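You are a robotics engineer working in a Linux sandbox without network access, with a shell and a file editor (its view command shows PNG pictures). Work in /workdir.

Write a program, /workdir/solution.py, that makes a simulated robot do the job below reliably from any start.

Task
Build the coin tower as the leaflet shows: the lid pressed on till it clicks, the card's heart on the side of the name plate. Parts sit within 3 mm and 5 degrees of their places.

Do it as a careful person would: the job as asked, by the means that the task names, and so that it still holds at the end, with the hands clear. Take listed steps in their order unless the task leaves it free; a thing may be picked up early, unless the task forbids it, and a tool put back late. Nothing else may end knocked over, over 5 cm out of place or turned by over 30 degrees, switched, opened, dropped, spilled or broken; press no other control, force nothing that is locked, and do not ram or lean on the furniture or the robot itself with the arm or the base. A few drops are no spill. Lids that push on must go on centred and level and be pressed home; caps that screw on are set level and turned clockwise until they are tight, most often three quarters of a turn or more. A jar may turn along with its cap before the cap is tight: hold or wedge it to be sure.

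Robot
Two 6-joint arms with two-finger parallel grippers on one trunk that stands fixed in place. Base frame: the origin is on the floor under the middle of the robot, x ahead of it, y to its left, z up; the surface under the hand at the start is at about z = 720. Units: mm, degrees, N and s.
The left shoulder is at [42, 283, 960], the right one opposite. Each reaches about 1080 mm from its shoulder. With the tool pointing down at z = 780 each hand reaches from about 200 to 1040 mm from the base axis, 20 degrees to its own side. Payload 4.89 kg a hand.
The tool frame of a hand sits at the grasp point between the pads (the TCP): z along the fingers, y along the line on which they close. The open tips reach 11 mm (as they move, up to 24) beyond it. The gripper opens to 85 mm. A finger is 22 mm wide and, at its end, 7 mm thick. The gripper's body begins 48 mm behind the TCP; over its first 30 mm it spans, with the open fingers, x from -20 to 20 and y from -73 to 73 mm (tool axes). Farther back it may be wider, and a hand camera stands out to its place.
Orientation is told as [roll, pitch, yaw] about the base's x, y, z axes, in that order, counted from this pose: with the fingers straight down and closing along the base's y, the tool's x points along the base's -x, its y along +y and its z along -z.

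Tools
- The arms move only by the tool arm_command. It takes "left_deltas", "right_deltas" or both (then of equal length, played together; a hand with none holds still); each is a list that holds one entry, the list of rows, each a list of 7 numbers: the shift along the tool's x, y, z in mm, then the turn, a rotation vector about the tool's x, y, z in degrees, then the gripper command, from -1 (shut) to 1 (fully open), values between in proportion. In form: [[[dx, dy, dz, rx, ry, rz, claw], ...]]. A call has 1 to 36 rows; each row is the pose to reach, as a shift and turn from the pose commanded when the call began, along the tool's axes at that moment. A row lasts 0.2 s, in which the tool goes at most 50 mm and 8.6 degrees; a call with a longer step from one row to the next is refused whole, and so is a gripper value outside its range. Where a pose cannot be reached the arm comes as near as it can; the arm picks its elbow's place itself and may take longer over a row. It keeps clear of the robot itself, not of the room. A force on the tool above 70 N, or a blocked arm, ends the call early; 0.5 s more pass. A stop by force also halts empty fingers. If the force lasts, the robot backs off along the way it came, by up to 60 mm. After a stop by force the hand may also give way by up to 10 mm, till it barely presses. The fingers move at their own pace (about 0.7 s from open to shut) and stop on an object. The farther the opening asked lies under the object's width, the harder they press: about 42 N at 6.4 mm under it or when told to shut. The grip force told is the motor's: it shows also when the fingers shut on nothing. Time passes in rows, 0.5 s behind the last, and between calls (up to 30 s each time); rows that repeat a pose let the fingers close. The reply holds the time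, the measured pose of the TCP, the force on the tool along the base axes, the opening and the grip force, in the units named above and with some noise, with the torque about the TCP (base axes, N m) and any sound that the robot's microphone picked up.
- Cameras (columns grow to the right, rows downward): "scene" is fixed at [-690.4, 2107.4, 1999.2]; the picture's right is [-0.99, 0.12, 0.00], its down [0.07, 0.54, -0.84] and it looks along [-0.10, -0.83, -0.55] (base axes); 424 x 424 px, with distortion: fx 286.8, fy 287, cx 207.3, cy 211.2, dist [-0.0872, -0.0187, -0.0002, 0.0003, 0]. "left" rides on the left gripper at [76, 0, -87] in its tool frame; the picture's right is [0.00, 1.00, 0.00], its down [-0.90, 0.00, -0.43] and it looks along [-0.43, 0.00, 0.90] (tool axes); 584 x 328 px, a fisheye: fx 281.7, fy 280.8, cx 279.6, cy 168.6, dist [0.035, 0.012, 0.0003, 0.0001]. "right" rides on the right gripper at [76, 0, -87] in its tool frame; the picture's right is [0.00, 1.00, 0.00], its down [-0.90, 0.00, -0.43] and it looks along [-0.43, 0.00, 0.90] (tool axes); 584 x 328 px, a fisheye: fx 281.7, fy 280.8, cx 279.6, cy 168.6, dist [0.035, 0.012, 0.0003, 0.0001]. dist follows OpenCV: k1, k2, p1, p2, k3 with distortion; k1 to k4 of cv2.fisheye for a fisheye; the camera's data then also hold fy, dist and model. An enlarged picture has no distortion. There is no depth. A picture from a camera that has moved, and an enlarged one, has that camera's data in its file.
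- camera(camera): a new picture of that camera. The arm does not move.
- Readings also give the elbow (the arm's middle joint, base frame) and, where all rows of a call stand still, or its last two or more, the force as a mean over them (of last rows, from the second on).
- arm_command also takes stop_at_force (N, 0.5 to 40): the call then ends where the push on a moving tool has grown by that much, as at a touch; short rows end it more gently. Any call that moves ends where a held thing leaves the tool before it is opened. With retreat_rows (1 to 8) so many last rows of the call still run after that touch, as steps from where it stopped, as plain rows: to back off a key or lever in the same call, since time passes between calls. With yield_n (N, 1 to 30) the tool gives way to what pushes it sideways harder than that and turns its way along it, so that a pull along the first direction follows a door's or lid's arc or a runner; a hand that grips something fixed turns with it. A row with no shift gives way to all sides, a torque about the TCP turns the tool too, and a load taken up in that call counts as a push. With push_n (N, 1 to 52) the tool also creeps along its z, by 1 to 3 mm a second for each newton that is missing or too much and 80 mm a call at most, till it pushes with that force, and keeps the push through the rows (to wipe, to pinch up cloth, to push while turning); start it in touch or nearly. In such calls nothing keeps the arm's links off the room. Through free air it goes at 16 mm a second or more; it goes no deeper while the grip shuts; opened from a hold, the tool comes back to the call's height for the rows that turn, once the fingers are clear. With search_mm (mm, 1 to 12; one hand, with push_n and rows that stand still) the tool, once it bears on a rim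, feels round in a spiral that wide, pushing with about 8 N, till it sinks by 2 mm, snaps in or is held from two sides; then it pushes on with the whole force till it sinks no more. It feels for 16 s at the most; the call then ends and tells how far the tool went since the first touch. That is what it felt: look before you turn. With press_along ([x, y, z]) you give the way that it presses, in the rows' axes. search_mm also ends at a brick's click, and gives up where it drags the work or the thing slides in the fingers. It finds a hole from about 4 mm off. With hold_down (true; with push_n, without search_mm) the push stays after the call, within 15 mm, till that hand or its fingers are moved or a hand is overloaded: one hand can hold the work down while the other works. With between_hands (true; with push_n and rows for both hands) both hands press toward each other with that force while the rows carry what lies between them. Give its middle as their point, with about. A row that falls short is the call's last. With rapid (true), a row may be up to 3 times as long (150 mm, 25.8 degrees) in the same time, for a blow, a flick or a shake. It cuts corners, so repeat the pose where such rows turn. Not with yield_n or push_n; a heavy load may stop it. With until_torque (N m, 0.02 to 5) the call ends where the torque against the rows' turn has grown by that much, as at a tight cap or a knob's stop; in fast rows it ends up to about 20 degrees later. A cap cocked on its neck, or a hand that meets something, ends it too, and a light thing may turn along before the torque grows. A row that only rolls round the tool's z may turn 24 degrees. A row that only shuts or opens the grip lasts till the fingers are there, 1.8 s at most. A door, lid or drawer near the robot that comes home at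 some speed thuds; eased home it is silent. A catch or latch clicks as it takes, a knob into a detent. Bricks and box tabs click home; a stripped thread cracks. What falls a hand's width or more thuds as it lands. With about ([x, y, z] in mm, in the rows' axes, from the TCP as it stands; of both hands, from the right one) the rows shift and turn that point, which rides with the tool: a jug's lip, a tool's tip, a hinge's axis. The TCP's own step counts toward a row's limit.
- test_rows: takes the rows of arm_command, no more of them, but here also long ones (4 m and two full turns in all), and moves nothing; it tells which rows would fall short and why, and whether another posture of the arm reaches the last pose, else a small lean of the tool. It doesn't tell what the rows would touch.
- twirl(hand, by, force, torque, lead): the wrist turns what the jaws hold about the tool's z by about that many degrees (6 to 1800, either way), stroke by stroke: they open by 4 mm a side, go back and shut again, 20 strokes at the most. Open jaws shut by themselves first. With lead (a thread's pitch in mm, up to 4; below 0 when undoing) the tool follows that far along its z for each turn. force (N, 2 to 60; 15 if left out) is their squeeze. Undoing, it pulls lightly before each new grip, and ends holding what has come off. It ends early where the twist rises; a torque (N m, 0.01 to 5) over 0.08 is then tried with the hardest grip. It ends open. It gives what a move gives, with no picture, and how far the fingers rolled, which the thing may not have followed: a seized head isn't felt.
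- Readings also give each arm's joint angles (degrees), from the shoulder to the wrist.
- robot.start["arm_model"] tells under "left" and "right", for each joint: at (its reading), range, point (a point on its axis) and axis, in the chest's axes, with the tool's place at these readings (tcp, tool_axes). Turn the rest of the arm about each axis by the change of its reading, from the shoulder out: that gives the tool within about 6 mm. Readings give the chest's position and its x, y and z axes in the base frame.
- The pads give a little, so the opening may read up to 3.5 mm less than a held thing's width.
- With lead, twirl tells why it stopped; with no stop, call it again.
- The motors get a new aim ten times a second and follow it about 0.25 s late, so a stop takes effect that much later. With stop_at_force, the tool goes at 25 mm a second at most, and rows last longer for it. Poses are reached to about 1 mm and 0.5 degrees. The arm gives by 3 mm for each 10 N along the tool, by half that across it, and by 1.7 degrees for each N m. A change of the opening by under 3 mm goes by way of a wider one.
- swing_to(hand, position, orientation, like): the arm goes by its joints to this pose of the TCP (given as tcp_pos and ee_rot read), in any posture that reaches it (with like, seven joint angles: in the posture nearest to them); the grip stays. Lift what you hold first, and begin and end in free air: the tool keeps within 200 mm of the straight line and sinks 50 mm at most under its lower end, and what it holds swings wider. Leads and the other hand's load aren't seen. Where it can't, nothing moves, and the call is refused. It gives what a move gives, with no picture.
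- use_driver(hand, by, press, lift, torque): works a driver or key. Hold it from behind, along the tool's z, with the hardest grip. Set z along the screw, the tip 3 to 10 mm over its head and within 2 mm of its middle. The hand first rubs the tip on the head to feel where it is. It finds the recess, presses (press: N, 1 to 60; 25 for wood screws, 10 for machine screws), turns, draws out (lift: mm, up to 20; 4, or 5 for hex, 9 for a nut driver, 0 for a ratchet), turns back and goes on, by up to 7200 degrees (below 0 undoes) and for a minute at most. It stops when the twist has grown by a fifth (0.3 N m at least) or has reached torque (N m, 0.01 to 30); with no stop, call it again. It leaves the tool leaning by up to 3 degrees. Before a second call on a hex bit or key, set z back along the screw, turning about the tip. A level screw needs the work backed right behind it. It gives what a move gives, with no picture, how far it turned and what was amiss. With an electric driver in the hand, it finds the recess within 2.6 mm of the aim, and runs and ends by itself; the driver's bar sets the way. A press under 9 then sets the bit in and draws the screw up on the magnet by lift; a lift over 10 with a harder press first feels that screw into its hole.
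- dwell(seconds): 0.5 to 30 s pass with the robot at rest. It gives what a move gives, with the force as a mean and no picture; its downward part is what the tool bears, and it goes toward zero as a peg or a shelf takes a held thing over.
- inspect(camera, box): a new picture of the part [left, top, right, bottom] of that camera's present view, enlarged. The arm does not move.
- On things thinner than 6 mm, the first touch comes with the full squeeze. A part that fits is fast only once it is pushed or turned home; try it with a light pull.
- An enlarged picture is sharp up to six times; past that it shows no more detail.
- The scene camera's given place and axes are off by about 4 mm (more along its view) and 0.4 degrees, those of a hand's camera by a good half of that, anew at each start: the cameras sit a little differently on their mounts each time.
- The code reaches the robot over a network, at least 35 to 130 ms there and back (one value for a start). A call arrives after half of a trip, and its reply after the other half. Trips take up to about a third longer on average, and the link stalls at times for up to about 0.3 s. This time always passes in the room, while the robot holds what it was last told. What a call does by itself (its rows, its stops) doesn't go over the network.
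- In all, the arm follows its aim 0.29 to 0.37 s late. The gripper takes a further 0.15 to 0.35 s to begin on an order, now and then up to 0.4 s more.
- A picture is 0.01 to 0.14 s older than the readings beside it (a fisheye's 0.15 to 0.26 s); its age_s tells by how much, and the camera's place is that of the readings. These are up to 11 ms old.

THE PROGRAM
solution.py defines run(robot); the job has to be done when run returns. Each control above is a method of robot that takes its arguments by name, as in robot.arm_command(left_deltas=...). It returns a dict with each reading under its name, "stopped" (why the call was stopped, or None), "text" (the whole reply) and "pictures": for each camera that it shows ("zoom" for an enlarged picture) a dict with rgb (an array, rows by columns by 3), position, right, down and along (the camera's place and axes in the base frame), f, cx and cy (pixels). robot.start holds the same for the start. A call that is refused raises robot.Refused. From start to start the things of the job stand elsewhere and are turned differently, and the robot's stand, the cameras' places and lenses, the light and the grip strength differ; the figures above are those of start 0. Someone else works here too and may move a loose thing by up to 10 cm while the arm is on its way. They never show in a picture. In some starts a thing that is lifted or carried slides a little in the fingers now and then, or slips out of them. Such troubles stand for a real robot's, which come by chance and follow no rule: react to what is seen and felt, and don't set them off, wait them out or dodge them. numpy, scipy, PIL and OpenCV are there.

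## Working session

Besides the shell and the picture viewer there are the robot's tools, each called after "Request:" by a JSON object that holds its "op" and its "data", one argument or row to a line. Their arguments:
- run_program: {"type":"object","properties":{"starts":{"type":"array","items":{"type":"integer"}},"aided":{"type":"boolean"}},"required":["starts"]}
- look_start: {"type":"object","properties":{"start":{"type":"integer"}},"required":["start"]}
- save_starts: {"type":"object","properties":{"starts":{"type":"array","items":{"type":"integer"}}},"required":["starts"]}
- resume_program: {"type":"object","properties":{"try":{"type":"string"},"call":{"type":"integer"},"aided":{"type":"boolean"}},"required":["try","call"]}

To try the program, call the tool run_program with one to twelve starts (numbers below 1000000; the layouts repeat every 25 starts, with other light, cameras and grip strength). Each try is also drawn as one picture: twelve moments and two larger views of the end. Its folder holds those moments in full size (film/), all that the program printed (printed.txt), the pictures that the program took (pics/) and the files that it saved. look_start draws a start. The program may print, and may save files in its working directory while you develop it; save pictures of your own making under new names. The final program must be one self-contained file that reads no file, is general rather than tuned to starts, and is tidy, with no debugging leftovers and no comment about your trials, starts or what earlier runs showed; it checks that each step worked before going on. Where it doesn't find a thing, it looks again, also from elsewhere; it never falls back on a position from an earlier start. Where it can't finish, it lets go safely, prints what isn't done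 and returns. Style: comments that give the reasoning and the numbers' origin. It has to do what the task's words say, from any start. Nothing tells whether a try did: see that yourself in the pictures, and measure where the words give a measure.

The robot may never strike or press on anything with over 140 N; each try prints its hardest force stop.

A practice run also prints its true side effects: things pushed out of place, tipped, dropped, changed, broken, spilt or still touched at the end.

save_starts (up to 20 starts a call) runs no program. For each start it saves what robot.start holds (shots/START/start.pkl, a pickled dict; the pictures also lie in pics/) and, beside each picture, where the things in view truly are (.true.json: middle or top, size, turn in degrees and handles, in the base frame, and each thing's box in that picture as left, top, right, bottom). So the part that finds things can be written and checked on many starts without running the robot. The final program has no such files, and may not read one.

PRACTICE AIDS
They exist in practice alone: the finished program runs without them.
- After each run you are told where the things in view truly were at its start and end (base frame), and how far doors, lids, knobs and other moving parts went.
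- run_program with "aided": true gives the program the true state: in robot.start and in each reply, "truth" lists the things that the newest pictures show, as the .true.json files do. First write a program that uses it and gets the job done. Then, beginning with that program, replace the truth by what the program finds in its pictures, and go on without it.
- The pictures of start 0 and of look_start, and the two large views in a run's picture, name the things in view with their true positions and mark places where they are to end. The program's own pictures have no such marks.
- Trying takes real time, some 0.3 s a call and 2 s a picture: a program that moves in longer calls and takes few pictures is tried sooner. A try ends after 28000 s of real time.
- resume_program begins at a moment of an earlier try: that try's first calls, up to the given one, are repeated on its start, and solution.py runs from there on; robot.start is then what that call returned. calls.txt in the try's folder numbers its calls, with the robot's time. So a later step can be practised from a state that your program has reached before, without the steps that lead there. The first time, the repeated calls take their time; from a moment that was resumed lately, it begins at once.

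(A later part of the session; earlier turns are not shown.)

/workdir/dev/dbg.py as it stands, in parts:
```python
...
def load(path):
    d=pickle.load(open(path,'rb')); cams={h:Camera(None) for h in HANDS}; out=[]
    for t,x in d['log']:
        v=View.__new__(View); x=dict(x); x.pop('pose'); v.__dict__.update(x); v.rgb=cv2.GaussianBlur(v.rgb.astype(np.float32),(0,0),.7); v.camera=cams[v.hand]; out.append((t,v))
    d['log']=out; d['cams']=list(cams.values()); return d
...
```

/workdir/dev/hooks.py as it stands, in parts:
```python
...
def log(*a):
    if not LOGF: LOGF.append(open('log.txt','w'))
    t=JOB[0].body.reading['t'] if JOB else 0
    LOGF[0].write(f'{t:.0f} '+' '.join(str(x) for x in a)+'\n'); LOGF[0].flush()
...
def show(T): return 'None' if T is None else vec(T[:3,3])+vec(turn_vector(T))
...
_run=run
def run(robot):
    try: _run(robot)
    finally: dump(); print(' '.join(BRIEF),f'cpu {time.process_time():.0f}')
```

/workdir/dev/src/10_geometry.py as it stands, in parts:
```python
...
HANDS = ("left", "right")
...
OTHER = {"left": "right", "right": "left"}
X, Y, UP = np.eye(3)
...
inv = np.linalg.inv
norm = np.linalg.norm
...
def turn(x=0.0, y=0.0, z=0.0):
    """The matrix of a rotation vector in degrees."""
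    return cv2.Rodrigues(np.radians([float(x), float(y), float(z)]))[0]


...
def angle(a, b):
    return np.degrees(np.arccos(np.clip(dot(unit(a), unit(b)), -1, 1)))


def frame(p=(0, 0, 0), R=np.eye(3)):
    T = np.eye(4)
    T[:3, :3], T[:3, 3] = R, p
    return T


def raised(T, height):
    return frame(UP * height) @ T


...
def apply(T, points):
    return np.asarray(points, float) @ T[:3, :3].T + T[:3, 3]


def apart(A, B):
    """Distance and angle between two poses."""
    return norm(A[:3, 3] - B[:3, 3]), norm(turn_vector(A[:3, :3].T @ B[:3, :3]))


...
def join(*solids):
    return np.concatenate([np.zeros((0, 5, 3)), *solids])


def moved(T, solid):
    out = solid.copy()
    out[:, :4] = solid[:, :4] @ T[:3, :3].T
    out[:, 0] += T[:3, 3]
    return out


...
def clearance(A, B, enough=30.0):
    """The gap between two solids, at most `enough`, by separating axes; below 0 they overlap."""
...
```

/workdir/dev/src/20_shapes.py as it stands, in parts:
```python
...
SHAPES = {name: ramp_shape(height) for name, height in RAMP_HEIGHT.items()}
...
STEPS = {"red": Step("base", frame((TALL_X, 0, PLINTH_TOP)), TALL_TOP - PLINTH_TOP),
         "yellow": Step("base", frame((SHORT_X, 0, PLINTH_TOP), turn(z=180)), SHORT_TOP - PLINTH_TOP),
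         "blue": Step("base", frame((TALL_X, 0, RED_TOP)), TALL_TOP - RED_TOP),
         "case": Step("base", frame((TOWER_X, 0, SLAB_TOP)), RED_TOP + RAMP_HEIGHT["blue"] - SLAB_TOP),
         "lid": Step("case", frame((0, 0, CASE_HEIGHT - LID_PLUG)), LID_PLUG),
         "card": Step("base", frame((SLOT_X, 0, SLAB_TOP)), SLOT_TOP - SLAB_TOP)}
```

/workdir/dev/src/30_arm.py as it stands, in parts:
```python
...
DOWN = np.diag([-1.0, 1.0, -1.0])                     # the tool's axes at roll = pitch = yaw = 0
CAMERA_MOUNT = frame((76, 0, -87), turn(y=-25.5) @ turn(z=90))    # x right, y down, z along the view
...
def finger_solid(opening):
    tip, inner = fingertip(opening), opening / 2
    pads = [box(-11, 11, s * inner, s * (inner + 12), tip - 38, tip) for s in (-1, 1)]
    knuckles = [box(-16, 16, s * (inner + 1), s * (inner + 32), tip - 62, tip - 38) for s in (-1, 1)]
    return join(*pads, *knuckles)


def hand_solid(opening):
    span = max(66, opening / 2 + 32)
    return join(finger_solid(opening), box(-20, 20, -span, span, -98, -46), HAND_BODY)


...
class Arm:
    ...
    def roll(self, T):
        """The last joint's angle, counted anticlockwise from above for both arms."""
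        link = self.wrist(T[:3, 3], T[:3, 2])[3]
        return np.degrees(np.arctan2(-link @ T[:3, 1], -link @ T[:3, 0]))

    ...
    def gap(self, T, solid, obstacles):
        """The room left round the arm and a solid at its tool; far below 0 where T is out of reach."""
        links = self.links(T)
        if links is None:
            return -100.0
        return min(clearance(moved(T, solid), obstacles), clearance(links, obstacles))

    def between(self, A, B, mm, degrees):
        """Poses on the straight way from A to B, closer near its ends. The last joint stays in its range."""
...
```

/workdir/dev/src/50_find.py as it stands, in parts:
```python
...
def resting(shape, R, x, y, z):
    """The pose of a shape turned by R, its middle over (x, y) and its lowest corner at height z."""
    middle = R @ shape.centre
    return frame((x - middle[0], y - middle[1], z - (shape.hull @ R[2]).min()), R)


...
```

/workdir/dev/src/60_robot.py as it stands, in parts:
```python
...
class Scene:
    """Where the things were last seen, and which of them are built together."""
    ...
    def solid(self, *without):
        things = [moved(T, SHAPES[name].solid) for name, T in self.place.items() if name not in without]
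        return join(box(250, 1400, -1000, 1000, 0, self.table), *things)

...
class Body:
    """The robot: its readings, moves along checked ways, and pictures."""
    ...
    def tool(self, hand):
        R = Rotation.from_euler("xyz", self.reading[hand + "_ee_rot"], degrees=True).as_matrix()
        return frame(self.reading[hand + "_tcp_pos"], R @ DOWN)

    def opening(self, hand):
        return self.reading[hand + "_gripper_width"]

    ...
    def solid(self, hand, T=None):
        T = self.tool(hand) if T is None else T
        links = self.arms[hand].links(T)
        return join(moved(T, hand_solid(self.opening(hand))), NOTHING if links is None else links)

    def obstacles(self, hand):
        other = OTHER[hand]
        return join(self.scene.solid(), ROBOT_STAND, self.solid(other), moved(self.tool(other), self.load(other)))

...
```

Request:
{"op": "run_program", "data": {
  "starts": [3,1,4,2,8,12,15,20]
}}

```text
start 3: the program crashed; ended at 107 s after 30 calls; force stops 0; side effects: none; picture: runs/013_start3/film.png
truly, at the start (base frame, mm): red coin ramp middle [679.0, 254.0, 754.0], turned 81.0 degrees; yellow coin ramp middle [597.0, -197.0, 769.0], turned 94.0 degrees; blue coin ramp middle [721.0, -110.0, 762.0], turned 39.0 degrees; clear case middle [728.0, 382.0, 799.0], turned -53.0 degrees; heart card middle [650.0, -145.0, 782.0], turned -84.0 degrees; slotted lid middle [433.0, -140.0, 736.0], turned -26.0 degrees; coin tower base middle [555.0, 90.0, 798.0], turned -90.0 degrees; grey job board middle [620.0, 90.0, 736.0], turned -90.0 degrees; coin tower leaflet middle [879.0, 79.0, 853.0], turned -94.0 degrees
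truly, at the end (base frame, mm): red coin ramp middle [679.0, 254.0, 754.0], turned 81.0 degrees; yellow coin ramp middle [597.0, -197.0, 769.0], turned 94.0 degrees; blue coin ramp middle [721.0, -110.0, 762.0], turned 39.0 degrees; clear case middle [728.0, 382.0, 799.0], turned -53.0 degrees; heart card middle [650.0, -145.0, 782.0], turned -84.0 degrees; slotted lid middle [433.0, -140.0, 736.0], turned -26.0 degrees; coin tower base middle [555.0, 90.0, 798.0], turned -90.0 degrees; grey job board middle [620.0, 90.0, 736.0], turned -90.0 degrees; coin tower leaflet middle [879.0, 79.0, 853.0], turned -94.0 degrees
ine 74, in <module>
  File "solution.py", line 1557, in run
    try: _run(robot)
         ~~~~^^^^^^^
  File "solution.py", line 1484, in run
    missing = Job(robot).build()
  File "solution.py", line 1475, in build
    if not self.persist(self.install, name):
           ~~~~~~~~~~~~^^^^^^^^^^^^^^^^^^^^
  File "solution.py", line 1466, in persist
    action(*arguments)
    ~~~~~~^^^^^^^^^^^^
  File "solution.py", line 1537, in g
    try: r=m(self,*a,**k)
           ~^^^^^^^^^^^^^
  File "solution.py", line 1428, in install
    hand = self.pick(name, planner, views)
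  File "solution.py", line 1312, in pick
    hand, grip = planner.first_grip()
                 ~~~~~~~~~~~~~~~~~~^^
  File "solution.py", line 1537, in g
    try: r=m(self,*a,**k)
           ~^^^^^^^^^^^^^
  File "solution.py", line 1093, in first_grip
    for _, hand, grip in cheapest_first((cost + self.seating(*hold)[0], *hold) for cost, *hold in holds):
                         ~~~~~~~~~~~~~~^^^^^^^^^^^^^^^^^^^^^^^^^^^^^^^^^^^^^^^^^^^^^^^^^^^^^^^^^^^^^^^^^
  File "solution.py", line 40, in cheapest_first
    return sorted((option for option in options if option[0] < np.inf), key=lambda option: option[0])
  File "solution.py", line 40, in <genexpr>
    return sorted((option for option in options if option[0] < np.inf), key=lambda option: option[0])
                                        ^^^^^^^
  File "solution.py", line 1093, in <genexpr>
    for _, hand, grip in cheapest_first((cost + self.seating(*hold)[0], *hold) for cost, *hold in holds):
                                                ~~~~~~~~~~~~^^^^^^^
  File "solution.py", line 1052, in seating
    return min(((self.cost(hand, grip, seat, STEPS[self.name][1] + HOVER) if grip.precise else np.inf, seat)
                for seat in self.scene.seats(self.name)), key=lambda option: option[0])
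  File "solution.py", line 1052, in <genexpr>
    return min(((self.cost(hand, grip, seat, STEPS[self.name][1] + HOVER) if grip.precise else np.inf, seat)
                 ~~~~~~~~~^^^^^^^^^^^^^^^^^^^^^^^^^^^^^^^^^^^^^^^^^^^^^^^
  File "solution.py", line 1043, in cost
    for P in (T, T @ BACK_OFF, raised(T, lift), T @ frame(BACK_OFF[:3, 3] / 2), raised(T, lift / 2)):
                               ~~~~~~^^^^^^^^^
  File "solution.py", line 63, in raised
    return frame(UP * height) @ T
                 ~~~^~~~~~~~
ValueError: operands could not be broadcast together with shapes (3,) (4,4)

start 1: the program crashed; ended at 109 s after 30 calls; force stops 0; side effects: none; picture: runs/013_start1/film.png
truly, at the start (base frame, mm): red coin ramp middle [483.0, -15.0, 732.0], turned -156.0 degrees; yellow coin ramp middle [641.0, -277.0, 769.0], turned -50.0 degrees; blue coin ramp middle [590.0, 159.0, 762.0], turned -144.0 degrees; clear case middle [597.0, 396.0, 742.0], turned -170.0 degrees; heart card middle [700.0, -245.0, 782.0], turned -84.0 degrees; slotted lid middle [740.0, -90.0, 741.0], turned -97.0 degrees; coin tower base middle [605.0, -10.0, 798.0], turned -90.0 degrees; grey job board middle [670.0, -10.0, 736.0], turned -90.0 degrees; coin tower leaflet middle [915.0, -6.0, 853.0], turned -90.0 degrees
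truly, at the end (base frame, mm): red coin ramp middle [483.0, -15.0, 732.0], turned -156.0 degrees; yellow coin ramp middle [641.0, -277.0, 769.0], turned -50.0 degrees; blue coin ramp middle [590.0, 159.0, 762.0], turned -144.0 degrees; clear case middle [597.0, 396.0, 742.0], turned -170.0 degrees; heart card middle [700.0, -245.0, 782.0], turned -84.0 degrees; slotted lid middle [740.0, -90.0, 741.0], turned -97.0 degrees; coin tower base middle [605.0, -10.0, 798.0], turned -90.0 degrees; grey job board middle [670.0, -10.0, 736.0], turned -90.0 degrees; coin tower leaflet middle [915.0, -6.0, 853.0], turned -90.0 degrees; blue job board middle [515.0, -155.0, 526.0], turned -90.0 degrees
ine 74, in <module>
  File "solution.py", line 1557, in run
    try: _run(robot)
         ~~~~^^^^^^^
  File "solution.py", line 1484, in run
    missing = Job(robot).build()
  File "solution.py", line 1475, in build
    if not self.persist(self.install, name):
           ~~~~~~~~~~~~^^^^^^^^^^^^^^^^^^^^
  File "solution.py", line 1466, in persist
    action(*arguments)
    ~~~~~~^^^^^^^^^^^^
  File "solution.py", line 1537, in g
    try: r=m(self,*a,**k)
           ~^^^^^^^^^^^^^
  File "solution.py", line 1428, in install
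    hand = self.pick(name, planner, views)
  File "solution.py", line 1312, in pick
    hand, grip = planner.first_grip()
                 ~~~~~~~~~~~~~~~~~~^^
  File "solution.py", line 1537, in g
    try: r=m(self,*a,**k)
           ~^^^^^^^^^^^^^
  File "solution.py", line 1093, in first_grip
    for _, hand, grip in cheapest_first((cost + self.seating(*hold)[0], *hold) for cost, *hold in holds):
                         ~~~~~~~~~~~~~~^^^^^^^^^^^^^^^^^^^^^^^^^^^^^^^^^^^^^^^^^^^^^^^^^^^^^^^^^^^^^^^^^
  File "solution.py", line 40, in cheapest_first
    return sorted((option for option in options if option[0] < np.inf), key=lambda option: option[0])
  File "solution.py", line 40, in <genexpr>
    return sorted((option for option in options if option[0] < np.inf), key=lambda option: option[0])
                                        ^^^^^^^
  File "solution.py", line 1093, in <genexpr>
    for _, hand, grip in cheapest_first((cost + self.seating(*hold)[0], *hold) for cost, *hold in holds):
                                                ~~~~~~~~~~~~^^^^^^^
  File "solution.py", line 1052, in seating
    return min(((self.cost(hand, grip, seat, STEPS[self.name][1] + HOVER) if grip.precise else np.inf, seat)
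                for seat in self.scene.seats(self.name)), key=lambda option: option[0])
  File "solution.py", line 1052, in <genexpr>
    return min(((self.cost(hand, grip, seat, STEPS[self.name][1] + HOVER) if grip.precise else np.inf, seat)
                 ~~~~~~~~~^^^^^^^^^^^^^^^^^^^^^^^^^^^^^^^^^^^^^^^^^^^^^^^
  File "solution.py", line 1043, in cost
    for P in (T, T @ BACK_OFF, raised(T, lift), T @ frame(BACK_OFF[:3, 3] / 2), raised(T, lift / 2)):
                               ~~~~~~^^^^^^^^^
  File "solution.py", line 63, in raised
    return frame(UP * height) @ T
                 ~~~^~~~~~~~
ValueError: operands could not be broadcast together with shapes (3,) (4,4)

start 4: the program crashed; ended at 107 s after 30 calls; force stops 0; side effects: none; picture: runs/013_start4/film.png
truly, at the start (base frame, mm): red coin ramp middle [808.0, 98.0, 754.0], turned -27.0 degrees; yellow coin ramp middle [684.0, -260.0, 769.0], turned 124.0 degrees; blue coin ramp middle [532.0, 200.0, 735.0], turned 87.0 degrees; clear case middle [635.0, 380.0, 742.0], turned -179.0 degrees; heart card middle [750.0, -245.0, 782.0], turned -84.0 degrees; slotted lid middle [761.0, -85.0, 741.0], turned -114.0 degrees; coin tower base middle [655.0, -10.0, 798.0], turned -90.0 degrees; grey job board middle [720.0, -10.0, 736.0], turned -90.0 degrees
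truly, at the end (base frame, mm): red coin ramp middle [808.0, 98.0, 754.0], turned -27.0 degrees; yellow coin ramp middle [684.0, -260.0, 769.0], turned 124.0 degrees; blue coin ramp middle [532.0, 200.0, 735.0], turned 87.0 degrees; clear case middle [635.0, 380.0, 742.0], turned -179.0 degrees; heart card middle [750.0, -245.0, 782.0], turned -84.0 degrees; slotted lid middle [761.0, -85.0, 741.0], turned -114.0 degrees; coin tower base middle [655.0, -10.0, 798.0], turned -90.0 degrees; grey job board middle [720.0, -10.0, 736.0], turned -90.0 degrees; coin tower leaflet middle [995.0, 88.0, 853.0], turned -86.0 degrees
ine 74, in <module>
  File "solution.py", line 1557, in run
    try: _run(robot)
         ~~~~^^^^^^^
  File "solution.py", line 1484, in run
    missing = Job(robot).build()
  File "solution.py", line 1475, in build
    if not self.persist(self.install, name):
           ~~~~~~~~~~~~^^^^^^^^^^^^^^^^^^^^
  File "solution.py", line 1466, in persist
    action(*arguments)
    ~~~~~~^^^^^^^^^^^^
  File "solution.py", line 1537, in g
    try: r=m(self,*a,**k)
           ~^^^^^^^^^^^^^
  File "solution.py", line 1428, in install
    hand = self.pick(name, planner, views)
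  File "solution.py", line 1312, in pick
    hand, grip = planner.first_grip()
                 ~~~~~~~~~~~~~~~~~~^^
  File "solution.py", line 1537, in g
    try: r=m(self,*a,**k)
           ~^^^^^^^^^^^^^
  File "solution.py", line 1093, in first_grip
    for _, hand, grip in cheapest_first((cost + self.seating(*hold)[0], *hold) for cost, *hold in holds):
                         ~~~~~~~~~~~~~~^^^^^^^^^^^^^^^^^^^^^^^^^^^^^^^^^^^^^^^^^^^^^^^^^^^^^^^^^^^^^^^^^
  File "solution.py", line 40, in cheapest_first
    return sorted((option for option in options if option[0] < np.inf), key=lambda option: option[0])
  File "solution.py", line 40, in <genexpr>
    return sorted((option for option in options if option[0] < np.inf), key=lambda option: option[0])
                                        ^^^^^^^
  File "solution.py", line 1093, in <genexpr>
    for _, hand, grip in cheapest_first((cost + self.seating(*hold)[0], *hold) for cost, *hold in holds):
                                                ~~~~~~~~~~~~^^^^^^^
  File "solution.py", line 1052, in seating
    return min(((self.cost(hand, grip, seat, STEPS[self.name][1] + HOVER) if grip.precise else np.inf, seat)
                for seat in self.scene.seats(self.name)), key=lambda option: option[0])
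  File "solution.py", line 1052, in <genexpr>
    return min(((self.cost(hand, grip, seat, STEPS[self.name][1] + HOVER) if grip.precise else np.inf, seat)
                 ~~~~~~~~~^^^^^^^^^^^^^^^^^^^^^^^^^^^^^^^^^^^^^^^^^^^^^^^
  File "solution.py", line 1043, in cost
    for P in (T, T @ BACK_OFF, raised(T, lift), T @ frame(BACK_OFF[:3, 3] / 2), raised(T, lift / 2)):
                               ~~~~~~^^^^^^^^^
  File "solution.py", line 63, in raised
    return frame(UP * height) @ T
                 ~~~^~~~~~~~
ValueError: operands could not be broadcast together with shapes (3,) (4,4)

start 2: the program crashed; ended at 105 s after 30 calls; force stops 0; side effects: none; picture: runs/013_start2/film.png
truly, at the start (base frame, mm): red coin ramp middle [626.0, 164.0, 754.0], turned 173.0 degrees; yellow coin ramp middle [811.0, -224.0, 769.0], turned -17.0 degrees; blue coin ramp middle [868.0, 246.0, 762.0], turned -17.0 degrees; clear case middle [790.0, -104.0, 799.0], turned 72.0 degrees; heart card middle [750.0, -245.0, 782.0], turned -84.0 degrees; slotted lid middle [526.0, -148.0, 729.0], turned 105.0 degrees; coin tower base middle [655.0, -10.0, 798.0], turned -90.0 degrees; grey job board middle [720.0, -10.0, 736.0], turned -90.0 degrees
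truly, at the end (base frame, mm): red coin ramp middle [626.0, 164.0, 754.0], turned 173.0 degrees; yellow coin ramp middle [811.0, -224.0, 769.0], turned -17.0 degrees; blue coin ramp middle [868.0, 246.0, 762.0], turned -17.0 degrees; clear case middle [790.0, -104.0, 799.0], turned 72.0 degrees; heart card middle [750.0, -245.0, 782.0], turned -84.0 degrees; slotted lid middle [526.0, -148.0, 729.0], turned 105.0 degrees; coin tower base middle [655.0, -10.0, 798.0], turned -90.0 degrees; grey job board middle [720.0, -10.0, 736.0], turned -90.0 degrees; blue job board middle [565.0, -155.0, 526.0], turned -90.0 degrees; coin tower leaflet middle [1008.0, -31.0, 853.0], turned -90.0 degrees
ine 74, in <module>
  File "solution.py", line 1557, in run
    try: _run(robot)
         ~~~~^^^^^^^
  File "solution.py", line 1484, in run
    missing = Job(robot).build()
  File "solution.py", line 1475, in build
    if not self.persist(self.install, name):
           ~~~~~~~~~~~~^^^^^^^^^^^^^^^^^^^^
  File "solution.py", line 1466, in persist
    action(*arguments)
    ~~~~~~^^^^^^^^^^^^
  File "solution.py", line 1537, in g
    try: r=m(self,*a,**k)
           ~^^^^^^^^^^^^^
  File "solution.py", line 1428, in install
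    hand = self.pick(name, planner, views)
  File "solution.py", line 1312, in pick
    hand, grip = planner.first_grip()
                 ~~~~~~~~~~~~~~~~~~^^
  File "solution.py", line 1537, in g
    try: r=m(self,*a,**k)
           ~^^^^^^^^^^^^^
  File "solution.py", line 1093, in first_grip
    for _, hand, grip in cheapest_first((cost + self.seating(*hold)[0], *hold) for cost, *hold in holds):
                         ~~~~~~~~~~~~~~^^^^^^^^^^^^^^^^^^^^^^^^^^^^^^^^^^^^^^^^^^^^^^^^^^^^^^^^^^^^^^^^^
  File "solution.py", line 40, in cheapest_first
    return sorted((option for option in options if option[0] < np.inf), key=lambda option: option[0])
  File "solution.py", line 40, in <genexpr>
    return sorted((option for option in options if option[0] < np.inf), key=lambda option: option[0])
                                        ^^^^^^^
  File "solution.py", line 1093, in <genexpr>
    for _, hand, grip in cheapest_first((cost + self.seating(*hold)[0], *hold) for cost, *hold in holds):
                                                ~~~~~~~~~~~~^^^^^^^
  File "solution.py", line 1052, in seating
    return min(((self.cost(hand, grip, seat, STEPS[self.name][1] + HOVER) if grip.precise else np.inf, seat)
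                for seat in self.scene.seats(self.name)), key=lambda option: option[0])
  File "solution.py", line 1052, in <genexpr>
    return min(((self.cost(hand, grip, seat, STEPS[self.name][1] + HOVER) if grip.precise else np.inf, seat)
                 ~~~~~~~~~^^^^^^^^^^^^^^^^^^^^^^^^^^^^^^^^^^^^^^^^^^^^^^^
  File "solution.py", line 1043, in cost
    for P in (T, T @ BACK_OFF, raised(T, lift), T @ frame(BACK_OFF[:3, 3] / 2), raised(T, lift / 2)):
                               ~~~~~~^^^^^^^^^
  File "solution.py", line 63, in raised
    return frame(UP * height) @ T
                 ~~~^~~~~~~~
ValueError: operands could not be broadcast together with shapes (3,) (4,4)

start 8: the program crashed; ended at 107 s after 30 calls; force stops 0; side effects: none; picture: runs/013_start8/film.png
truly, at the start (base frame, mm): red coin ramp middle [586.0, 235.0, 737.0], turned -95.0 degrees; yellow coin ramp middle [657.0, -422.0, 735.0], turned -3.0 degrees; blue coin ramp middle [458.0, 43.0, 750.0], turned 9.0 degrees; clear case middle [715.0, 133.0, 799.0], turned -112.0 degrees; heart card middle [650.0, -295.0, 782.0], turned -84.0 degrees; slotted lid middle [676.0, -113.0, 741.0], turned -52.0 degrees; coin tower base middle [555.0, -60.0, 798.0], turned -90.0 degrees; grey job board middle [620.0, -60.0, 736.0], turned -90.0 degrees; coin tower leaflet middle [893.0, -63.0, 853.0], turned -97.0 degrees
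truly, at the end (base frame, mm): red coin ramp middle [586.0, 235.0, 737.0], turned -95.0 degrees; yellow coin ramp middle [657.0, -422.0, 735.0], turned -3.0 degrees; blue coin ramp middle [458.0, 43.0, 750.0], turned 9.0 degrees; clear case middle [715.0, 133.0, 799.0], turned -112.0 degrees; heart card middle [650.0, -295.0, 782.0], turned -84.0 degrees; slotted lid middle [676.0, -113.0, 741.0], turned -52.0 degrees; coin tower base middle [555.0, -60.0, 798.0], turned -90.0 degrees; grey job board middle [620.0, -60.0, 736.0], turned -90.0 degrees; coin tower leaflet middle [893.0, -63.0, 853.0], turned -97.0 degrees
ine 74, in <module>
  File "solution.py", line 1557, in run
    try: _run(robot)
         ~~~~^^^^^^^
  File "solution.py", line 1484, in run
    missing = Job(robot).build()
  File "solution.py", line 1475, in build
    if not self.persist(self.install, name):
           ~~~~~~~~~~~~^^^^^^^^^^^^^^^^^^^^
  File "solution.py", line 1466, in persist
    action(*arguments)
    ~~~~~~^^^^^^^^^^^^
  File "solution.py", line 1537, in g
    try: r=m(self,*a,**k)
           ~^^^^^^^^^^^^^
  File "solution.py", line 1428, in install
    hand = self.pick(name, planner, views)
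  File "solution.py", line 1312, in pick
    hand, grip = planner.first_grip()
                 ~~~~~~~~~~~~~~~~~~^^
  File "solution.py", line 1537, in g
    try: r=m(self,*a,**k)
           ~^^^^^^^^^^^^^
  File "solution.py", line 1093, in first_grip
    for _, hand, grip in cheapest_first((cost + self.seating(*hold)[0], *hold) for cost, *hold in holds):
                         ~~~~~~~~~~~~~~^^^^^^^^^^^^^^^^^^^^^^^^^^^^^^^^^^^^^^^^^^^^^^^^^^^^^^^^^^^^^^^^^
  File "solution.py", line 40, in cheapest_first
    return sorted((option for option in options if option[0] < np.inf), key=lambda option: option[0])
  File "solution.py", line 40, in <genexpr>
    return sorted((option for option in options if option[0] < np.inf), key=lambda option: option[0])
                                        ^^^^^^^
  File "solution.py", line 1093, in <genexpr>
    for _, hand, grip in cheapest_first((cost + self.seating(*hold)[0], *hold) for cost, *hold in holds):
                                                ~~~~~~~~~~~~^^^^^^^
  File "solution.py", line 1052, in seating
    return min(((self.cost(hand, grip, seat, STEPS[self.name][1] + HOVER) if grip.precise else np.inf, seat)
                for seat in self.scene.seats(self.name)), key=lambda option: option[0])
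  File "solution.py", line 1052, in <genexpr>
    return min(((self.cost(hand, grip, seat, STEPS[self.name][1] + HOVER) if grip.precise else np.inf, seat)
                 ~~~~~~~~~^^^^^^^^^^^^^^^^^^^^^^^^^^^^^^^^^^^^^^^^^^^^^^^
  File "solution.py", line 1043, in cost
    for P in (T, T @ BACK_OFF, raised(T, lift), T @ frame(BACK_OFF[:3, 3] / 2), raised(T, lift / 2)):
                               ~~~~~~^^^^^^^^^
  File "solution.py", line 63, in raised
    return frame(UP * height) @ T
                 ~~~^~~~~~~~
ValueError: operands could not be broadcast together with shapes (3,) (4,4)

start 12: the program crashed; ended at 108 s after 30 calls; force stops 0; side effects: none; picture: runs/013_start12/film.png
truly, at the start (base frame, mm): red coin ramp middle [558.0, 245.0, 754.0], turned 169.0 degrees; yellow coin ramp middle [506.0, -168.0, 757.0], turned -76.0 degrees; blue coin ramp middle [763.0, 112.0, 762.0], turned -173.0 degrees; clear case middle [734.0, 353.0, 799.0], turned -147.0 degrees; heart card middle [700.0, -145.0, 782.0], turned -84.0 degrees; slotted lid middle [755.0, -1.0, 741.0], turned -111.0 degrees; coin tower base middle [605.0, 90.0, 798.0], turned -90.0 degrees; grey job board middle [670.0, 90.0, 736.0], turned -90.0 degrees; coin tower leaflet middle [930.0, 181.0, 853.0], turned -86.0 degrees
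truly, at the end (base frame, mm): red coin ramp middle [558.0, 245.0, 754.0], turned 169.0 degrees; yellow coin ramp middle [506.0, -168.0, 757.0], turned -76.0 degrees; blue coin ramp middle [763.0, 112.0, 762.0], turned -173.0 degrees; clear case middle [734.0, 353.0, 799.0], turned -147.0 degrees; heart card middle [700.0, -145.0, 782.0], turned -84.0 degrees; slotted lid middle [755.0, -1.0, 741.0], turned -111.0 degrees; coin tower base middle [605.0, 90.0, 798.0], turned -90.0 degrees; grey job board middle [670.0, 90.0, 736.0], turned -90.0 degrees; coin tower leaflet middle [930.0, 181.0, 853.0], turned -86.0 degrees
ine 74, in <module>
  File "solution.py", line 1557, in run
    try: _run(robot)
         ~~~~^^^^^^^
  File "solution.py", line 1484, in run
    missing = Job(robot).build()
  File "solution.py", line 1475, in build
    if not self.persist(self.install, name):
           ~~~~~~~~~~~~^^^^^^^^^^^^^^^^^^^^
  File "solution.py", line 1466, in persist
    action(*arguments)
    ~~~~~~^^^^^^^^^^^^
  File "solution.py", line 1537, in g
    try: r=m(self,*a,**k)
           ~^^^^^^^^^^^^^
  File "solution.py", line 1428, in install
    hand = self.pick(name, planner, views)
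  File "solution.py", line 1312, in pick
    hand, grip = planner.first_grip()
                 ~~~~~~~~~~~~~~~~~~^^
  File "solution.py", line 1537, in g
    try: r=m(self,*a,**k)
           ~^^^^^^^^^^^^^
  File "solution.py", line 1093, in first_grip
    for _, hand, grip in cheapest_first((cost + self.seating(*hold)[0], *hold) for cost, *hold in holds):
                         ~~~~~~~~~~~~~~^^^^^^^^^^^^^^^^^^^^^^^^^^^^^^^^^^^^^^^^^^^^^^^^^^^^^^^^^^^^^^^^^
  File "solution.py", line 40, in cheapest_first
    return sorted((option for option in options if option[0] < np.inf), key=lambda option: option[0])
  File "solution.py", line 40, in <genexpr>
    return sorted((option for option in options if option[0] < np.inf), key=lambda option: option[0])
                                        ^^^^^^^
  File "solution.py", line 1093, in <genexpr>
    for _, hand, grip in cheapest_first((cost + self.seating(*hold)[0], *hold) for cost, *hold in holds):
                                                ~~~~~~~~~~~~^^^^^^^
  File "solution.py", line 1052, in seating
    return min(((self.cost(hand, grip, seat, STEPS[self.name][1] + HOVER) if grip.precise else np.inf, seat)
                for seat in self.scene.seats(self.name)), key=lambda option: option[0])
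  File "solution.py", line 1052, in <genexpr>
    return min(((self.cost(hand, grip, seat, STEPS[self.name][1] + HOVER) if grip.precise else np.inf, seat)
                 ~~~~~~~~~^^^^^^^^^^^^^^^^^^^^^^^^^^^^^^^^^^^^^^^^^^^^^^^
  File "solution.py", line 1043, in cost
    for P in (T, T @ BACK_OFF, raised(T, lift), T @ frame(BACK_OFF[:3, 3] / 2), raised(T, lift / 2)):
                               ~~~~~~^^^^^^^^^
  File "solution.py", line 63, in raised
    return frame(UP * height) @ T
                 ~~~^~~~~~~~
ValueError: operands could not be broadcast together with shapes (3,) (4,4)

start 15: the program crashed; ended at 107 s after 30 calls; force stops 0; side effects: none; picture: runs/013_start15/film.png
truly, at the start (base frame, mm): red coin ramp middle [527.0, 117.0, 754.0], turned -162.0 degrees; yellow coin ramp middle [427.0, -243.0, 750.0], turned 115.0 degrees; blue coin ramp middle [687.0, 100.0, 762.0], turned -19.0 degrees; clear case middle [399.0, 213.0, 742.0], turned -89.0 degrees; heart card middle [650.0, -295.0, 782.0], turned -84.0 degrees; slotted lid middle [672.0, -169.0, 741.0], turned 96.0 degrees; coin tower base middle [555.0, -60.0, 798.0], turned -90.0 degrees; grey job board middle [620.0, -60.0, 736.0], turned -90.0 degrees; coin tower leaflet middle [888.0, 44.0, 853.0], turned -92.0 degrees
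truly, at the end (base frame, mm): red coin ramp middle [527.0, 117.0, 754.0], turned -162.0 degrees; yellow coin ramp middle [427.0, -243.0, 750.0], turned 115.0 degrees; blue coin ramp middle [687.0, 100.0, 762.0], turned -19.0 degrees; clear case middle [399.0, 213.0, 742.0], turned -89.0 degrees; heart card middle [650.0, -295.0, 782.0], turned -84.0 degrees; slotted lid middle [672.0, -169.0, 741.0], turned 96.0 degrees; coin tower base middle [555.0, -60.0, 798.0], turned -90.0 degrees; grey job board middle [620.0, -60.0, 736.0], turned -90.0 degrees; coin tower leaflet middle [888.0, 44.0, 853.0], turned -92.0 degrees
ine 74, in <module>
  File "solution.py", line 1557, in run
    try: _run(robot)
         ~~~~^^^^^^^
  File "solution.py", line 1484, in run
    missing = Job(robot).build()
  File "solution.py", line 1475, in build
    if not self.persist(self.install, name):
           ~~~~~~~~~~~~^^^^^^^^^^^^^^^^^^^^
  File "solution.py", line 1466, in persist
    action(*arguments)
    ~~~~~~^^^^^^^^^^^^
  File "solution.py", line 1537, in g
    try: r=m(self,*a,**k)
           ~^^^^^^^^^^^^^
  File "solution.py", line 1428, in install
    hand = self.pick(name, planner, views)
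  File "solution.py", line 1312, in pick
    hand, grip = planner.first_grip()
                 ~~~~~~~~~~~~~~~~~~^^
  File "solution.py", line 1537, in g
    try: r=m(self,*a,**k)
           ~^^^^^^^^^^^^^
  File "solution.py", line 1093, in first_grip
    for _, hand, grip in cheapest_first((cost + self.seating(*hold)[0], *hold) for cost, *hold in holds):
                         ~~~~~~~~~~~~~~^^^^^^^^^^^^^^^^^^^^^^^^^^^^^^^^^^^^^^^^^^^^^^^^^^^^^^^^^^^^^^^^^
  File "solution.py", line 40, in cheapest_first
    return sorted((option for option in options if option[0] < np.inf), key=lambda option: option[0])
  File "solution.py", line 40, in <genexpr>
    return sorted((option for option in options if option[0] < np.inf), key=lambda option: option[0])
                                        ^^^^^^^
  File "solution.py", line 1093, in <genexpr>
    for _, hand, grip in cheapest_first((cost + self.seating(*hold)[0], *hold) for cost, *hold in holds):
                                                ~~~~~~~~~~~~^^^^^^^
  File "solution.py", line 1052, in seating
    return min(((self.cost(hand, grip, seat, STEPS[self.name][1] + HOVER) if grip.precise else np.inf, seat)
                for seat in self.scene.seats(self.name)), key=lambda option: option[0])
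  File "solution.py", line 1052, in <genexpr>
    return min(((self.cost(hand, grip, seat, STEPS[self.name][1] + HOVER) if grip.precise else np.inf, seat)
                 ~~~~~~~~~^^^^^^^^^^^^^^^^^^^^^^^^^^^^^^^^^^^^^^^^^^^^^^^
  File "solution.py", line 1043, in cost
    for P in (T, T @ BACK_OFF, raised(T, lift), T @ frame(BACK_OFF[:3, 3] / 2), raised(T, lift / 2)):
                               ~~~~~~^^^^^^^^^
  File "solution.py", line 63, in raised
    return frame(UP * height) @ T
                 ~~~^~~~~~~~
ValueError: operands could not be broadcast together with shapes (3,) (4,4)

start 20: the program crashed; ended at 167 s after 42 calls; force stops 0; side effects: none; picture: runs/013_start20/film.png
truly, at the start (base frame, mm): red coin ramp middle [536.0, 351.0, 754.0], turned -99.0 degrees; yellow coin ramp middle [528.0, -81.0, 769.0], turned -85.0 degrees; blue coin ramp middle [422.0, 40.0, 750.0], turned -170.0 degrees; clear case middle [443.0, 262.0, 787.0], turned 82.0 degrees; heart card middle [650.0, -145.0, 782.0], turned -84.0 degrees; slotted lid middle [682.0, -29.0, 741.0], turned -108.0 degrees; coin tower base middle [555.0, 90.0, 798.0], turned -90.0 degrees; grey job board middle [620.0, 90.0, 736.0], turned -90.0 degrees
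truly, at the end (base frame, mm): red coin ramp middle [536.0, 351.0, 754.0], turned -99.0 degrees; yellow coin ramp middle [528.0, -81.0, 769.0], turned -85.0 degrees; blue coin ramp middle [422.0, 40.0, 750.0], turned -170.0 degrees; clear case middle [443.0, 262.0, 787.0], turned 82.0 degrees; heart card middle [650.0, -145.0, 782.0], turned -84.0 degrees; slotted lid middle [682.0, -29.0, 741.0], turned -108.0 degrees; coin tower base middle [555.0, 90.0, 798.0], turned -90.0 degrees; grey job board middle [620.0, 90.0, 736.0], turned -90.0 degrees; coin tower leaflet middle [888.0, 127.0, 853.0], turned -91.0 degrees; brown mailer lid middle [640.0, 525.0, 521.0], turned to -0.0 degrees (shut 90.0, open 0.0); brown mailer back wall middle [546.0, 525.0, 521.0], turned to -0.0 degrees (shut 90.0, open 0.0); brown mailer tuck flap middle [730.0, 525.0, 521.0], turned to -0.0 degrees (shut 90.0, open 0.0)
truly, parts that move: brown mailer back wall turns from 90 (shut) to 0 (open) degrees: -0 at the start, -0 to -0 on the way, -0 at the end; brown mailer front wall turns from 90 (shut) to 0 (open) degrees: 0 at the start, 0 to 0 on the way, 0 at the end; brown mailer lid turns from 90 (shut) to 0 (open) degrees: -0 at the start, -0 to -0 on the way, -0 at the end; brown mailer tuck flap turns from 90 (shut) to 0 (open) degrees: -0 at the start, -0 to -0 on the way, -0 at the end
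ine 74, in <module>
  File "solution.py", line 1557, in run
    try: _run(robot)
         ~~~~^^^^^^^
  File "solution.py", line 1484, in run
    missing = Job(robot).build()
  File "solution.py", line 1475, in build
    if not self.persist(self.install, name):
           ~~~~~~~~~~~~^^^^^^^^^^^^^^^^^^^^
  File "solution.py", line 1466, in persist
    action(*arguments)
    ~~~~~~^^^^^^^^^^^^
  File "solution.py", line 1537, in g
    try: r=m(self,*a,**k)
           ~^^^^^^^^^^^^^
  File "solution.py", line 1428, in install
    hand = self.pick(name, planner, views)
  File "solution.py", line 1312, in pick
    hand, grip = planner.first_grip()
                 ~~~~~~~~~~~~~~~~~~^^
  File "solution.py", line 1537, in g
    try: r=m(self,*a,**k)
           ~^^^^^^^^^^^^^
  File "solution.py", line 1093, in first_grip
    for _, hand, grip in cheapest_first((cost + self.seating(*hold)[0], *hold) for cost, *hold in holds):
                         ~~~~~~~~~~~~~~^^^^^^^^^^^^^^^^^^^^^^^^^^^^^^^^^^^^^^^^^^^^^^^^^^^^^^^^^^^^^^^^^
  File "solution.py", line 40, in cheapest_first
    return sorted((option for option in options if option[0] < np.inf), key=lambda option: option[0])
  File "solution.py", line 40, in <genexpr>
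    return sorted((option for option in options if option[0] < np.inf), key=lambda option: option[0])
                                        ^^^^^^^
  File "solution.py", line 1093, in <genexpr>
    for _, hand, grip in cheapest_first((cost + self.seating(*hold)[0], *hold) for cost, *hold in holds):
                                                ~~~~~~~~~~~~^^^^^^^
  File "solution.py", line 1052, in seating
    return min(((self.cost(hand, grip, seat, STEPS[self.name][1] + HOVER) if grip.precise else np.inf, seat)
                for seat in self.scene.seats(self.name)), key=lambda option: option[0])
  File "solution.py", line 1052, in <genexpr>
    return min(((self.cost(hand, grip, seat, STEPS[self.name][1] + HOVER) if grip.precise else np.inf, seat)
                 ~~~~~~~~~^^^^^^^^^^^^^^^^^^^^^^^^^^^^^^^^^^^^^^^^^^^^^^^
  File "solution.py", line 1043, in cost
    for P in (T, T @ BACK_OFF, raised(T, lift), T @ frame(BACK_OFF[:3, 3] / 2), raised(T, lift / 2)):
                               ~~~~~~^^^^^^^^^
  File "solution.py", line 63, in raised
    return frame(UP * height) @ T
                 ~~~^~~~~~~~
ValueError: operands could not be broadcast together with shapes (3,) (4,4)
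```

```bash
cd /workdir && sed -i 's/STEPS\[self.name\]\[1\]/STEPS[self.name].entry/' dev/src/70_plan.py && python3 - <<'E'
p='dev/hooks.py'; s=open(p).read()
s=s.replace("""    try: _run(robot)
""","""    try: _run(robot)
    except Exception as e: log(traceback.format_exc()); print('CRASH',repr(e)[:150])
""")
open(p,'w').write(s)
E
cat > dev/mock.py <<'E'
"""Control flow and planning with perfect perception."""
exec(open('/workdir/dev/dbg.py').read())
import types,traceback
S,START=pickle.load(open('/workdir/dev/scenes.pkl','rb'))
def stable_turns(name):
    sh=SHAPES[name]; vol=sh.solid[:,4].prod(1); com=(sh.solid[:,0]*vol[:,None]).sum(0)/vol.sum(); H=ConvexHull(sh.hull); out=[]
    for eq,tri in zip(H.equations,H.simplices):
        n=eq[:3]; p=com-n*(n@com+eq[3]); w=np.linalg.lstsq(np.vstack([sh.hull[tri].T,np.ones(3)]),np.append(p,1),rcond=None)[0]
        if (w>-1e-6).all() and all(angle(n,m)>3 for m in out): out.append(n)
    if name=='card': out=[n for n in out if abs(n[1])>.9]
    if name=='lid': out=[n for n in out if abs(n[0])<.5]
    return [Rotation.align_vectors([-UP],[n])[0].as_matrix() for n in out]
def drop_pose(name,W,table,near,rng):
    sc=Scene(); sc.table=table; sc.place=W; Rs=stable_turns(name)
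    for k in range(3000):
        xy=near[:2]+rng.normal(0,10+k/3,2); R=turn(z=rng.uniform(0,360))@Rs[rng.integers(len(Rs))]
        onb=(np.abs(apply(inv(W['board']),[*xy,0])[:2])<(300,130)).all()
        T=resting(SHAPES[name],R,*xy,table+12*onb)
        if xy[0]>370 and clearance(moved(raised(T,1.5),SHAPES[name].solid),sc.solid(name))>0: return T
class Mock:
    class Refused(Exception): pass
    def __init__(m,s,drop=None,seed=0):
        m.table,pl=S[s]; m.W=dict(pl); m.start=dict(START); m.r=dict(START); m.rng=np.random.default_rng(seed); m.drop=drop; m.count=m.rng.integers(3,45)
        b=Body(m,Scene()); m.arms=b.arms; m.T={h:b.tool(h) for h in HANDS}; m.w={h:85. for h in HANDS}; m.held={}; m.t=0; m.pics=0; m.notes=[]
    def inspect(m,camera,box): m.pics+=1; return None
    def arm_command(m,**k):
        h='left' if 'left_deltas' in k else 'right'; rows=k[h+'_deltas'][0]; T0=m.T[h]; stopped=None; text=''
        assert 1<=len(rows)<=36
        for r in rows:
            T=T0@frame(r[:3],turn(*r[3:6])); d=apart(T,m.T[h]); assert d[0]<=50 and d[1]<=8.6,d
            m.t+=.2; ask=(r[6]+1)*42.5
            if h in m.held:
                n,H=m.held[h]; P=T@H
                if 'stop_at_force' in k:
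                    seat=m.W[STEPS[n].onto]@STEPS[n].seat
                    low=apply(P,SHAPES[n].hull)[:,2].min(); onb=(np.abs(apply(inv(m.W['board']),P[:3,3])[:2])<(310,140)).all()
                    under=seat[2,3]-P[2,3] if norm((seat-P)[:2,3])<3 else m.table+12*onb-low
                    if under>0 and T[2,3]<m.T[h][2,3]-.1: T=raised(T,under); P=T@H; stopped='force'
                m.W[n]=P
                if n==m.drop and len(m.held)==1 and d[0]>1:
                    m.count-=1
                    if m.count==0: m.W[n]=drop_pose(n,m.W,m.table,P[:3,3],m.rng); m.notes.append('dropped '+show(m.W[n])); del m.held[h]; stopped='the held thing left the tool'
            m.T[h]=T
            if ask>0: m.held.pop(h,None); m.w[h]=ask
            elif h not in m.held:
                was,m.w[h]=m.w[h],0
                for n in STEPS if was>0 and not stopped else ():
                    for w in np.arange(was,0,-.5) if norm(m.W[n][:3,3]-T[:3,3])<200 else ():
                        if clearance(moved(T,finger_solid(w)[:2]),moved(m.W[n],SHAPES[n].solid))<=0: m.w[h]=w; m.held[h]=(n,inv(T)@m.W[n]); break
            if stopped: break
        if 'push_n' in k: text='click'
        m.r=dict(m.r,t=m.t,stopped=stopped,text=text)
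        for h in HANDS: m.r.update({h+'_tcp_pos':m.T[h][:3,3].copy(),h+'_ee_rot':Rotation.from_matrix(m.T[h][:3,:3]@DOWN).as_euler('xyz',degrees=True),h+'_gripper_width':m.w[h]})
        return m.r
M=[None]
nm=lambda sh:[n for n,s in SHAPES.items() if s is sh][0]
def fit(views,shape,T,*a,**k):
    W=M[0].W[nm(shape)]; return (W.copy(),.8) if norm(apply(W,shape.centre)-apply(T,shape.centre))<8 else (T,.2)
def best_fit(views,shape,gs,*a,**k): return max((fit(views,shape,T) for T in gs),key=lambda f:f[1])
find=lambda views,name,*a:(M[0].W[name].copy(),.8); confirmed=lambda v,sh,T,b:fit(v,sh,T)[1]
calibrate=lambda *a:(M[0].W['base'].copy(),.8); base_guesses=lambda *a:[M[0].W['base']]; find_leaflet=lambda *a:(M[0].W['leaflet'],.8)
heart_sign=lambda *a:1; right_way_round=lambda v,n,T:T
def _pic(b,h,points=None): M[0].pics+=1; return types.SimpleNamespace(eye=(b.tool(h)@CAMERA_MOUNT)[:3,3])
Body.picture=_pic
import builtins
def one(s,drop=None,seed=0):
    global print
    m=M[0]=Mock(s,drop,seed); print=m.notes.append; t0=time.time()
    try: run(m)
    except Exception: m.notes.append(''.join(traceback.format_exc().splitlines(True)[-7:]))
    print=builtins.print
    notes=[n for n in m.notes if 'slipped' not in n]
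    ok=notes[-1]=='The coin tower is built.' and len(notes)<=1+bool(drop)
    if not ok or not drop: print(s,drop,seed,f't{m.t:.0f} pics {m.pics} cpu {time.time()-t0:.0f}',*([] if ok else dict.fromkeys(notes)),flush=True)
    return ok
if __name__=='__main__':
    if len(sys.argv)==1: [one(s) for s in S]
    elif len(sys.argv)==4: one(int(sys.argv[1]),sys.argv[2],int(sys.argv[3]))
    else:
        a,b=map(int,sys.argv[1:]); r=[one(list(S)[k%len(S)],list(STEPS)[(k//len(S)+k)%6],k) for k in range(a,b)]; print(sum(r),'of',len(r))
E
timeout 550 python3 dev/mock.py; cut -c1-150 runs/013_start20/log.txt | head -40
```

```text
0 None 0 t465 pics 96 cpu 10
1 None 0 t499 pics 100 cpu 13
2 None 0 t435 pics 96 cpu 12
3 None 0 t487 pics 96 cpu 13 Setback: the left hand has no clear way. The coin tower is built.
4 None 0 t303 pics 58 cpu 8 Setback: the left hand has no clear way. Not done: case, lid, card not fitted.
7 None 0 t509 pics 100 cpu 13 Setback: the left hand has no clear way. The coin tower is built.
8 None 0 t503 pics 100 cpu 13
9 None 0 t548 pics 104 cpu 14
14 None 0 t529 pics 100 cpu 12
15 None 0 t543 pics 104 cpu 14
17 None 0 t425 pics 77 cpu 13 Setback: the left hand has no clear way. Not done: lid, card not fitted.
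18 None 0 t588 pics 104 cpu 15 Setback: the left hand has no clear way. The coin tower is built.
70 #0 set_up:best_fit board v0-3 0.52  d [-0.4 -1.4 -0.0][-0.0 -0.0 0.1] 0s
70 #1 find_leaflet:best_fit leaflet v0-3 0.74  d [5.0 -9.2 0.9][0.0 -0.0 7.9] 0s
70 #2 search:find red v0-3 0.68 [539.2 372.1 730.6][-0.1 -0.5 -98.9] d [-188.9 -15.4 -31.2][0.2 -0.3 -9.0] 2s
70 #3 search:find yellow v0-3 0.65 [525.8 -60.2 732.6][-0.3 -0.1 -84.6] d [-155.5 29.4 -29.1][-0.4 0.2 -174.7] 2s
70 #4 search:find blue v0-3 0.68 [443.6 43.1 719.9][-0.4 0.2 -169.6] d [140.0 -111.5 -86.9][-0.3 -0.1 -79.6] 2s
70 #5 search:find case v0-3 0.36 [558.1 138.3 763.8][2.4 -1.0 -89.5] d [1.0 3.1 10.1][2.2 0.9 0.5] 14s
70    collar [6.4 -18.5]
70 #6 search:find lid v0-3 0.69 [681.9 -30.7 732.3][0.3 0.4 72.1] d  2s
70 #7 search:find card v0-3 0.68 [649.0 -146.4 732.2][-0.5 0.5 -84.0] d [169.8 93.7 -21.5][-0.6 0.0 5.9] 5s
70 base [555.0 89.3 731.7][0.0 0.0 -89.9] ['[1.5 -0.7 5.5][-0.1 0.1 -0.2]', '[-0.2 0.3 0.5][-0.1 -0.1 -0.0]']
70 #8 take_stock:fit base v12-13 0.74  d [0.2 0.5 -0.2][0.4 -0.3 -0.1] 0s
70 #9 take_stock:fit red v12-13 0.68  d [0.3 -0.3 0.1][-0.1 -0.1 0.4] 0s
70 #10 take_stock:fit yellow v12-13 0.57  d [-0.1 0.1 -0.1][0.3 0.3 -3.0] 0s
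70 #11 take_stock:fit blue v12-13 0.68  d [0.2 0.1 0.1][-0.0 -0.1 -0.2] 0s
70 #12 take_stock:fit case v12-13 0.29  d [6.6 -0.3 -2.3][0.4 -2.3 1.3] 0s
70 #13 take_stock:fit lid v12-13 0.73  d [-0.5 -0.3 -0.1][-0.6 -0.0 0.1] 0s
70 #14 take_stock:fit card v12-13 0.65  d [-4.5 2.6 1.7][1.8 2.7 0.4] 0s
146 #15 search:find case v14-17 0.54 [442.0 260.7 719.5][-0.5 0.1 -97.9] d [-122.8 -116.6 -41.7][-2.5 -1.3 -8.4] 13s
146    collar [53.5 29.3]
167 #16 locate:find red v18-19 0.89 [539.1 372.9 732.2][0.0 0.0 -98.9] d [-0.7 -0.2 1.6][-0.3 0.3 0.0] 1s
```

```bash
cd /workdir && cat > dev/t.py <<'E'
import sys
exec(open('dev/mock.py').read().split("if __name__")[0])
_go=Body.go; seen=set()
def go(b,h,goal):
    try: _go(b,h,goal)
    except Setback as e:
        if 'clear' not in str(e): raise
        a=b.arms[h]; sol=join(hand_solid(b.opening(h)),b.load(h)); ob=b.obstacles(h)
        msg=' < '.join(f.name for f in traceback.extract_stack()[-2:-6:-1])+f' from {show(b.tool(h))} gap {a.gap(b.tool(h),sol,ob):.1f} roll {a.roll(b.tool(h)):.0f} to {show(goal)} gap {a.gap(goal,sol,ob):.1f} roll {a.roll(goal):.0f} other {show(b.tool(OTHER[h]))} {[x[0] for x in b.holds.values()]}'
        if msg not in seen: seen.add(msg); builtins.print(msg,[round(a.gap(P,sol,ob)) for P in a.between(b.tool(h),goal,40,20)])
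        raise
Body.go=go
for s in (3,4,7,17,18): one(s)
E
python3 dev/t.py; python3 dev/rp.py 013_start20 v0,1,2,3,14,15,16,17 330
```

```text
park < persist < build < run from [ 462.2 -136.   837.8] [-178.6  -77.5   58.5] gap 30.0 roll -21 to [ 611.8  437.  1169. ] [180.   22.7  96.5] gap 30.0 roll -110 other [676.  -65.4 944.6] [-134.4   -8.3   65.6] [] [27, 20, 14, 8, 0, -8, -7, 11, 27, 30, 30, 30, 30, 30, 30, 30, 30, 30, 30, 30, 30, 30, 30, 30, 30, 30, 30, 30]
3 None 0 t487 pics 96 cpu 13 Setback: the left hand has no clear way. The coin tower is built.
park < take_stock < install < persist from [524.8 -54.7 955.6] [-113.   -14.   -37.5] gap 30.0 roll -140 to [ 611.8  437.  1169. ] [180.   22.7  96.5] gap 30.0 roll -110 other [ 604.4  114.3 1029.5] [168.9  20.8 100.8] [] [30, 30, 23, 13, 1, 5, 0, -20, -26, -67, -72, -53, -28, 5, 30, 30, 30, 30, 30, 30, 30, 30]
park < persist < build < run from [524.8 -54.7 955.6] [-113.   -14.   -37.5] gap 30.0 roll -140 to [ 611.8  437.  1169. ] [180.   22.7  96.5] gap 30.0 roll -110 other [ 604.4  114.3 1029.5] [168.9  20.8 100.8] [] [30, 30, 23, 13, 1, 5, 0, -20, -26, -67, -72, -53, -28, 5, 30, 30, 30, 30, 30, 30, 30, 30]
4 None 0 t303 pics 58 cpu 9 Setback: the left hand has no clear way. Not done: case, lid, card not fitted.
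park < persist < build < run from [ 531.1 -210.   853.7] [-112.8  -43.9  -23.3] gap 30.0 roll -81 to [ 611.8  437.  1169. ] [180.   22.7  96.5] gap 30.0 roll -110 other [594.3   8.8 981.2] [-165.3   30.2  155.5] [] [25, 21, 16, 11, 4, -4, -14, -28, -45, -46, -43, -41, -62, -96, -88, -70, -17, 22, 30, 30, 30, 30, 30, 30, 30, 30, 30, 30, 30]
7 None 0 t509 pics 100 cpu 12 Setback: the left hand has no clear way. The coin tower is built.
insert < install < persist < build from [823.  -58.5 809.4] [ 179.8   -0.1 -137.9] gap 28.5 roll 66 to [705.4  89.7 961.1] [-180.     0.   -89.9] gap 30.0 roll 107 other [ 611.8 -437.  1169. ] [-180.    22.7  -96.5] ['lid'] [30, 30, 27, 12, 4, -3, 13, 28, 30, 30]
park < take_stock < install < persist from [840.8 -40.  829.2] [179.8  -0.1 -92.9] gap 30.0 roll 109 to [ 611.8  437.  1169. ] [180.   22.7  96.5] gap 30.0 roll -110 other [ 611.8 -437.  1169. ] [-180.    22.7  -96.5] [] [30, 30, 30, 30, 26, 17, 20, 23, 16, 29, 30, 30, 30, 30, 30, 30, 30, 30, 30, 30, 30, 30, 30, 30, 30, 30]
park < persist < build < run from [840.8 -40.  829.2] [179.8  -0.1 -92.9] gap 30.0 roll 109 to [ 611.8  437.  1169. ] [180.   22.7  96.5] gap 30.0 roll -110 other [ 611.8 -437.  1169. ] [-180.    22.7  -96.5] [] [30, 30, 30, 30, 26, 17, 20, 23, 16, 29, 30, 30, 30, 30, 30, 30, 30, 30, 30, 30, 30, 30, 30, 30, 30, 30]
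17 None 0 t425 pics 77 cpu 11 Setback: the left hand has no clear way. Not done: lid, card not fitted.
park < persist < build < run from [ 514.6 -138.3  838.4] [170.3 -77.3  70.5] gap 25.4 roll -20 to [ 611.8  437.  1169. ] [180.   22.7  96.5] gap 30.0 roll -110 other [545.1 109.5 981.7] [-164.3   29.9  157. ] [] [14, 11, 7, 2, -4, -12, -22, -35, -51, -71, -82, -80, -84, -88, -58, -31, -3, 28, 30, 30, 30, 30, 30, 30, 30, 30, 30]
18 None 0 t588 pics 104 cpu 12 Setback: the left hand has no clear way. The coin tower is built.
```

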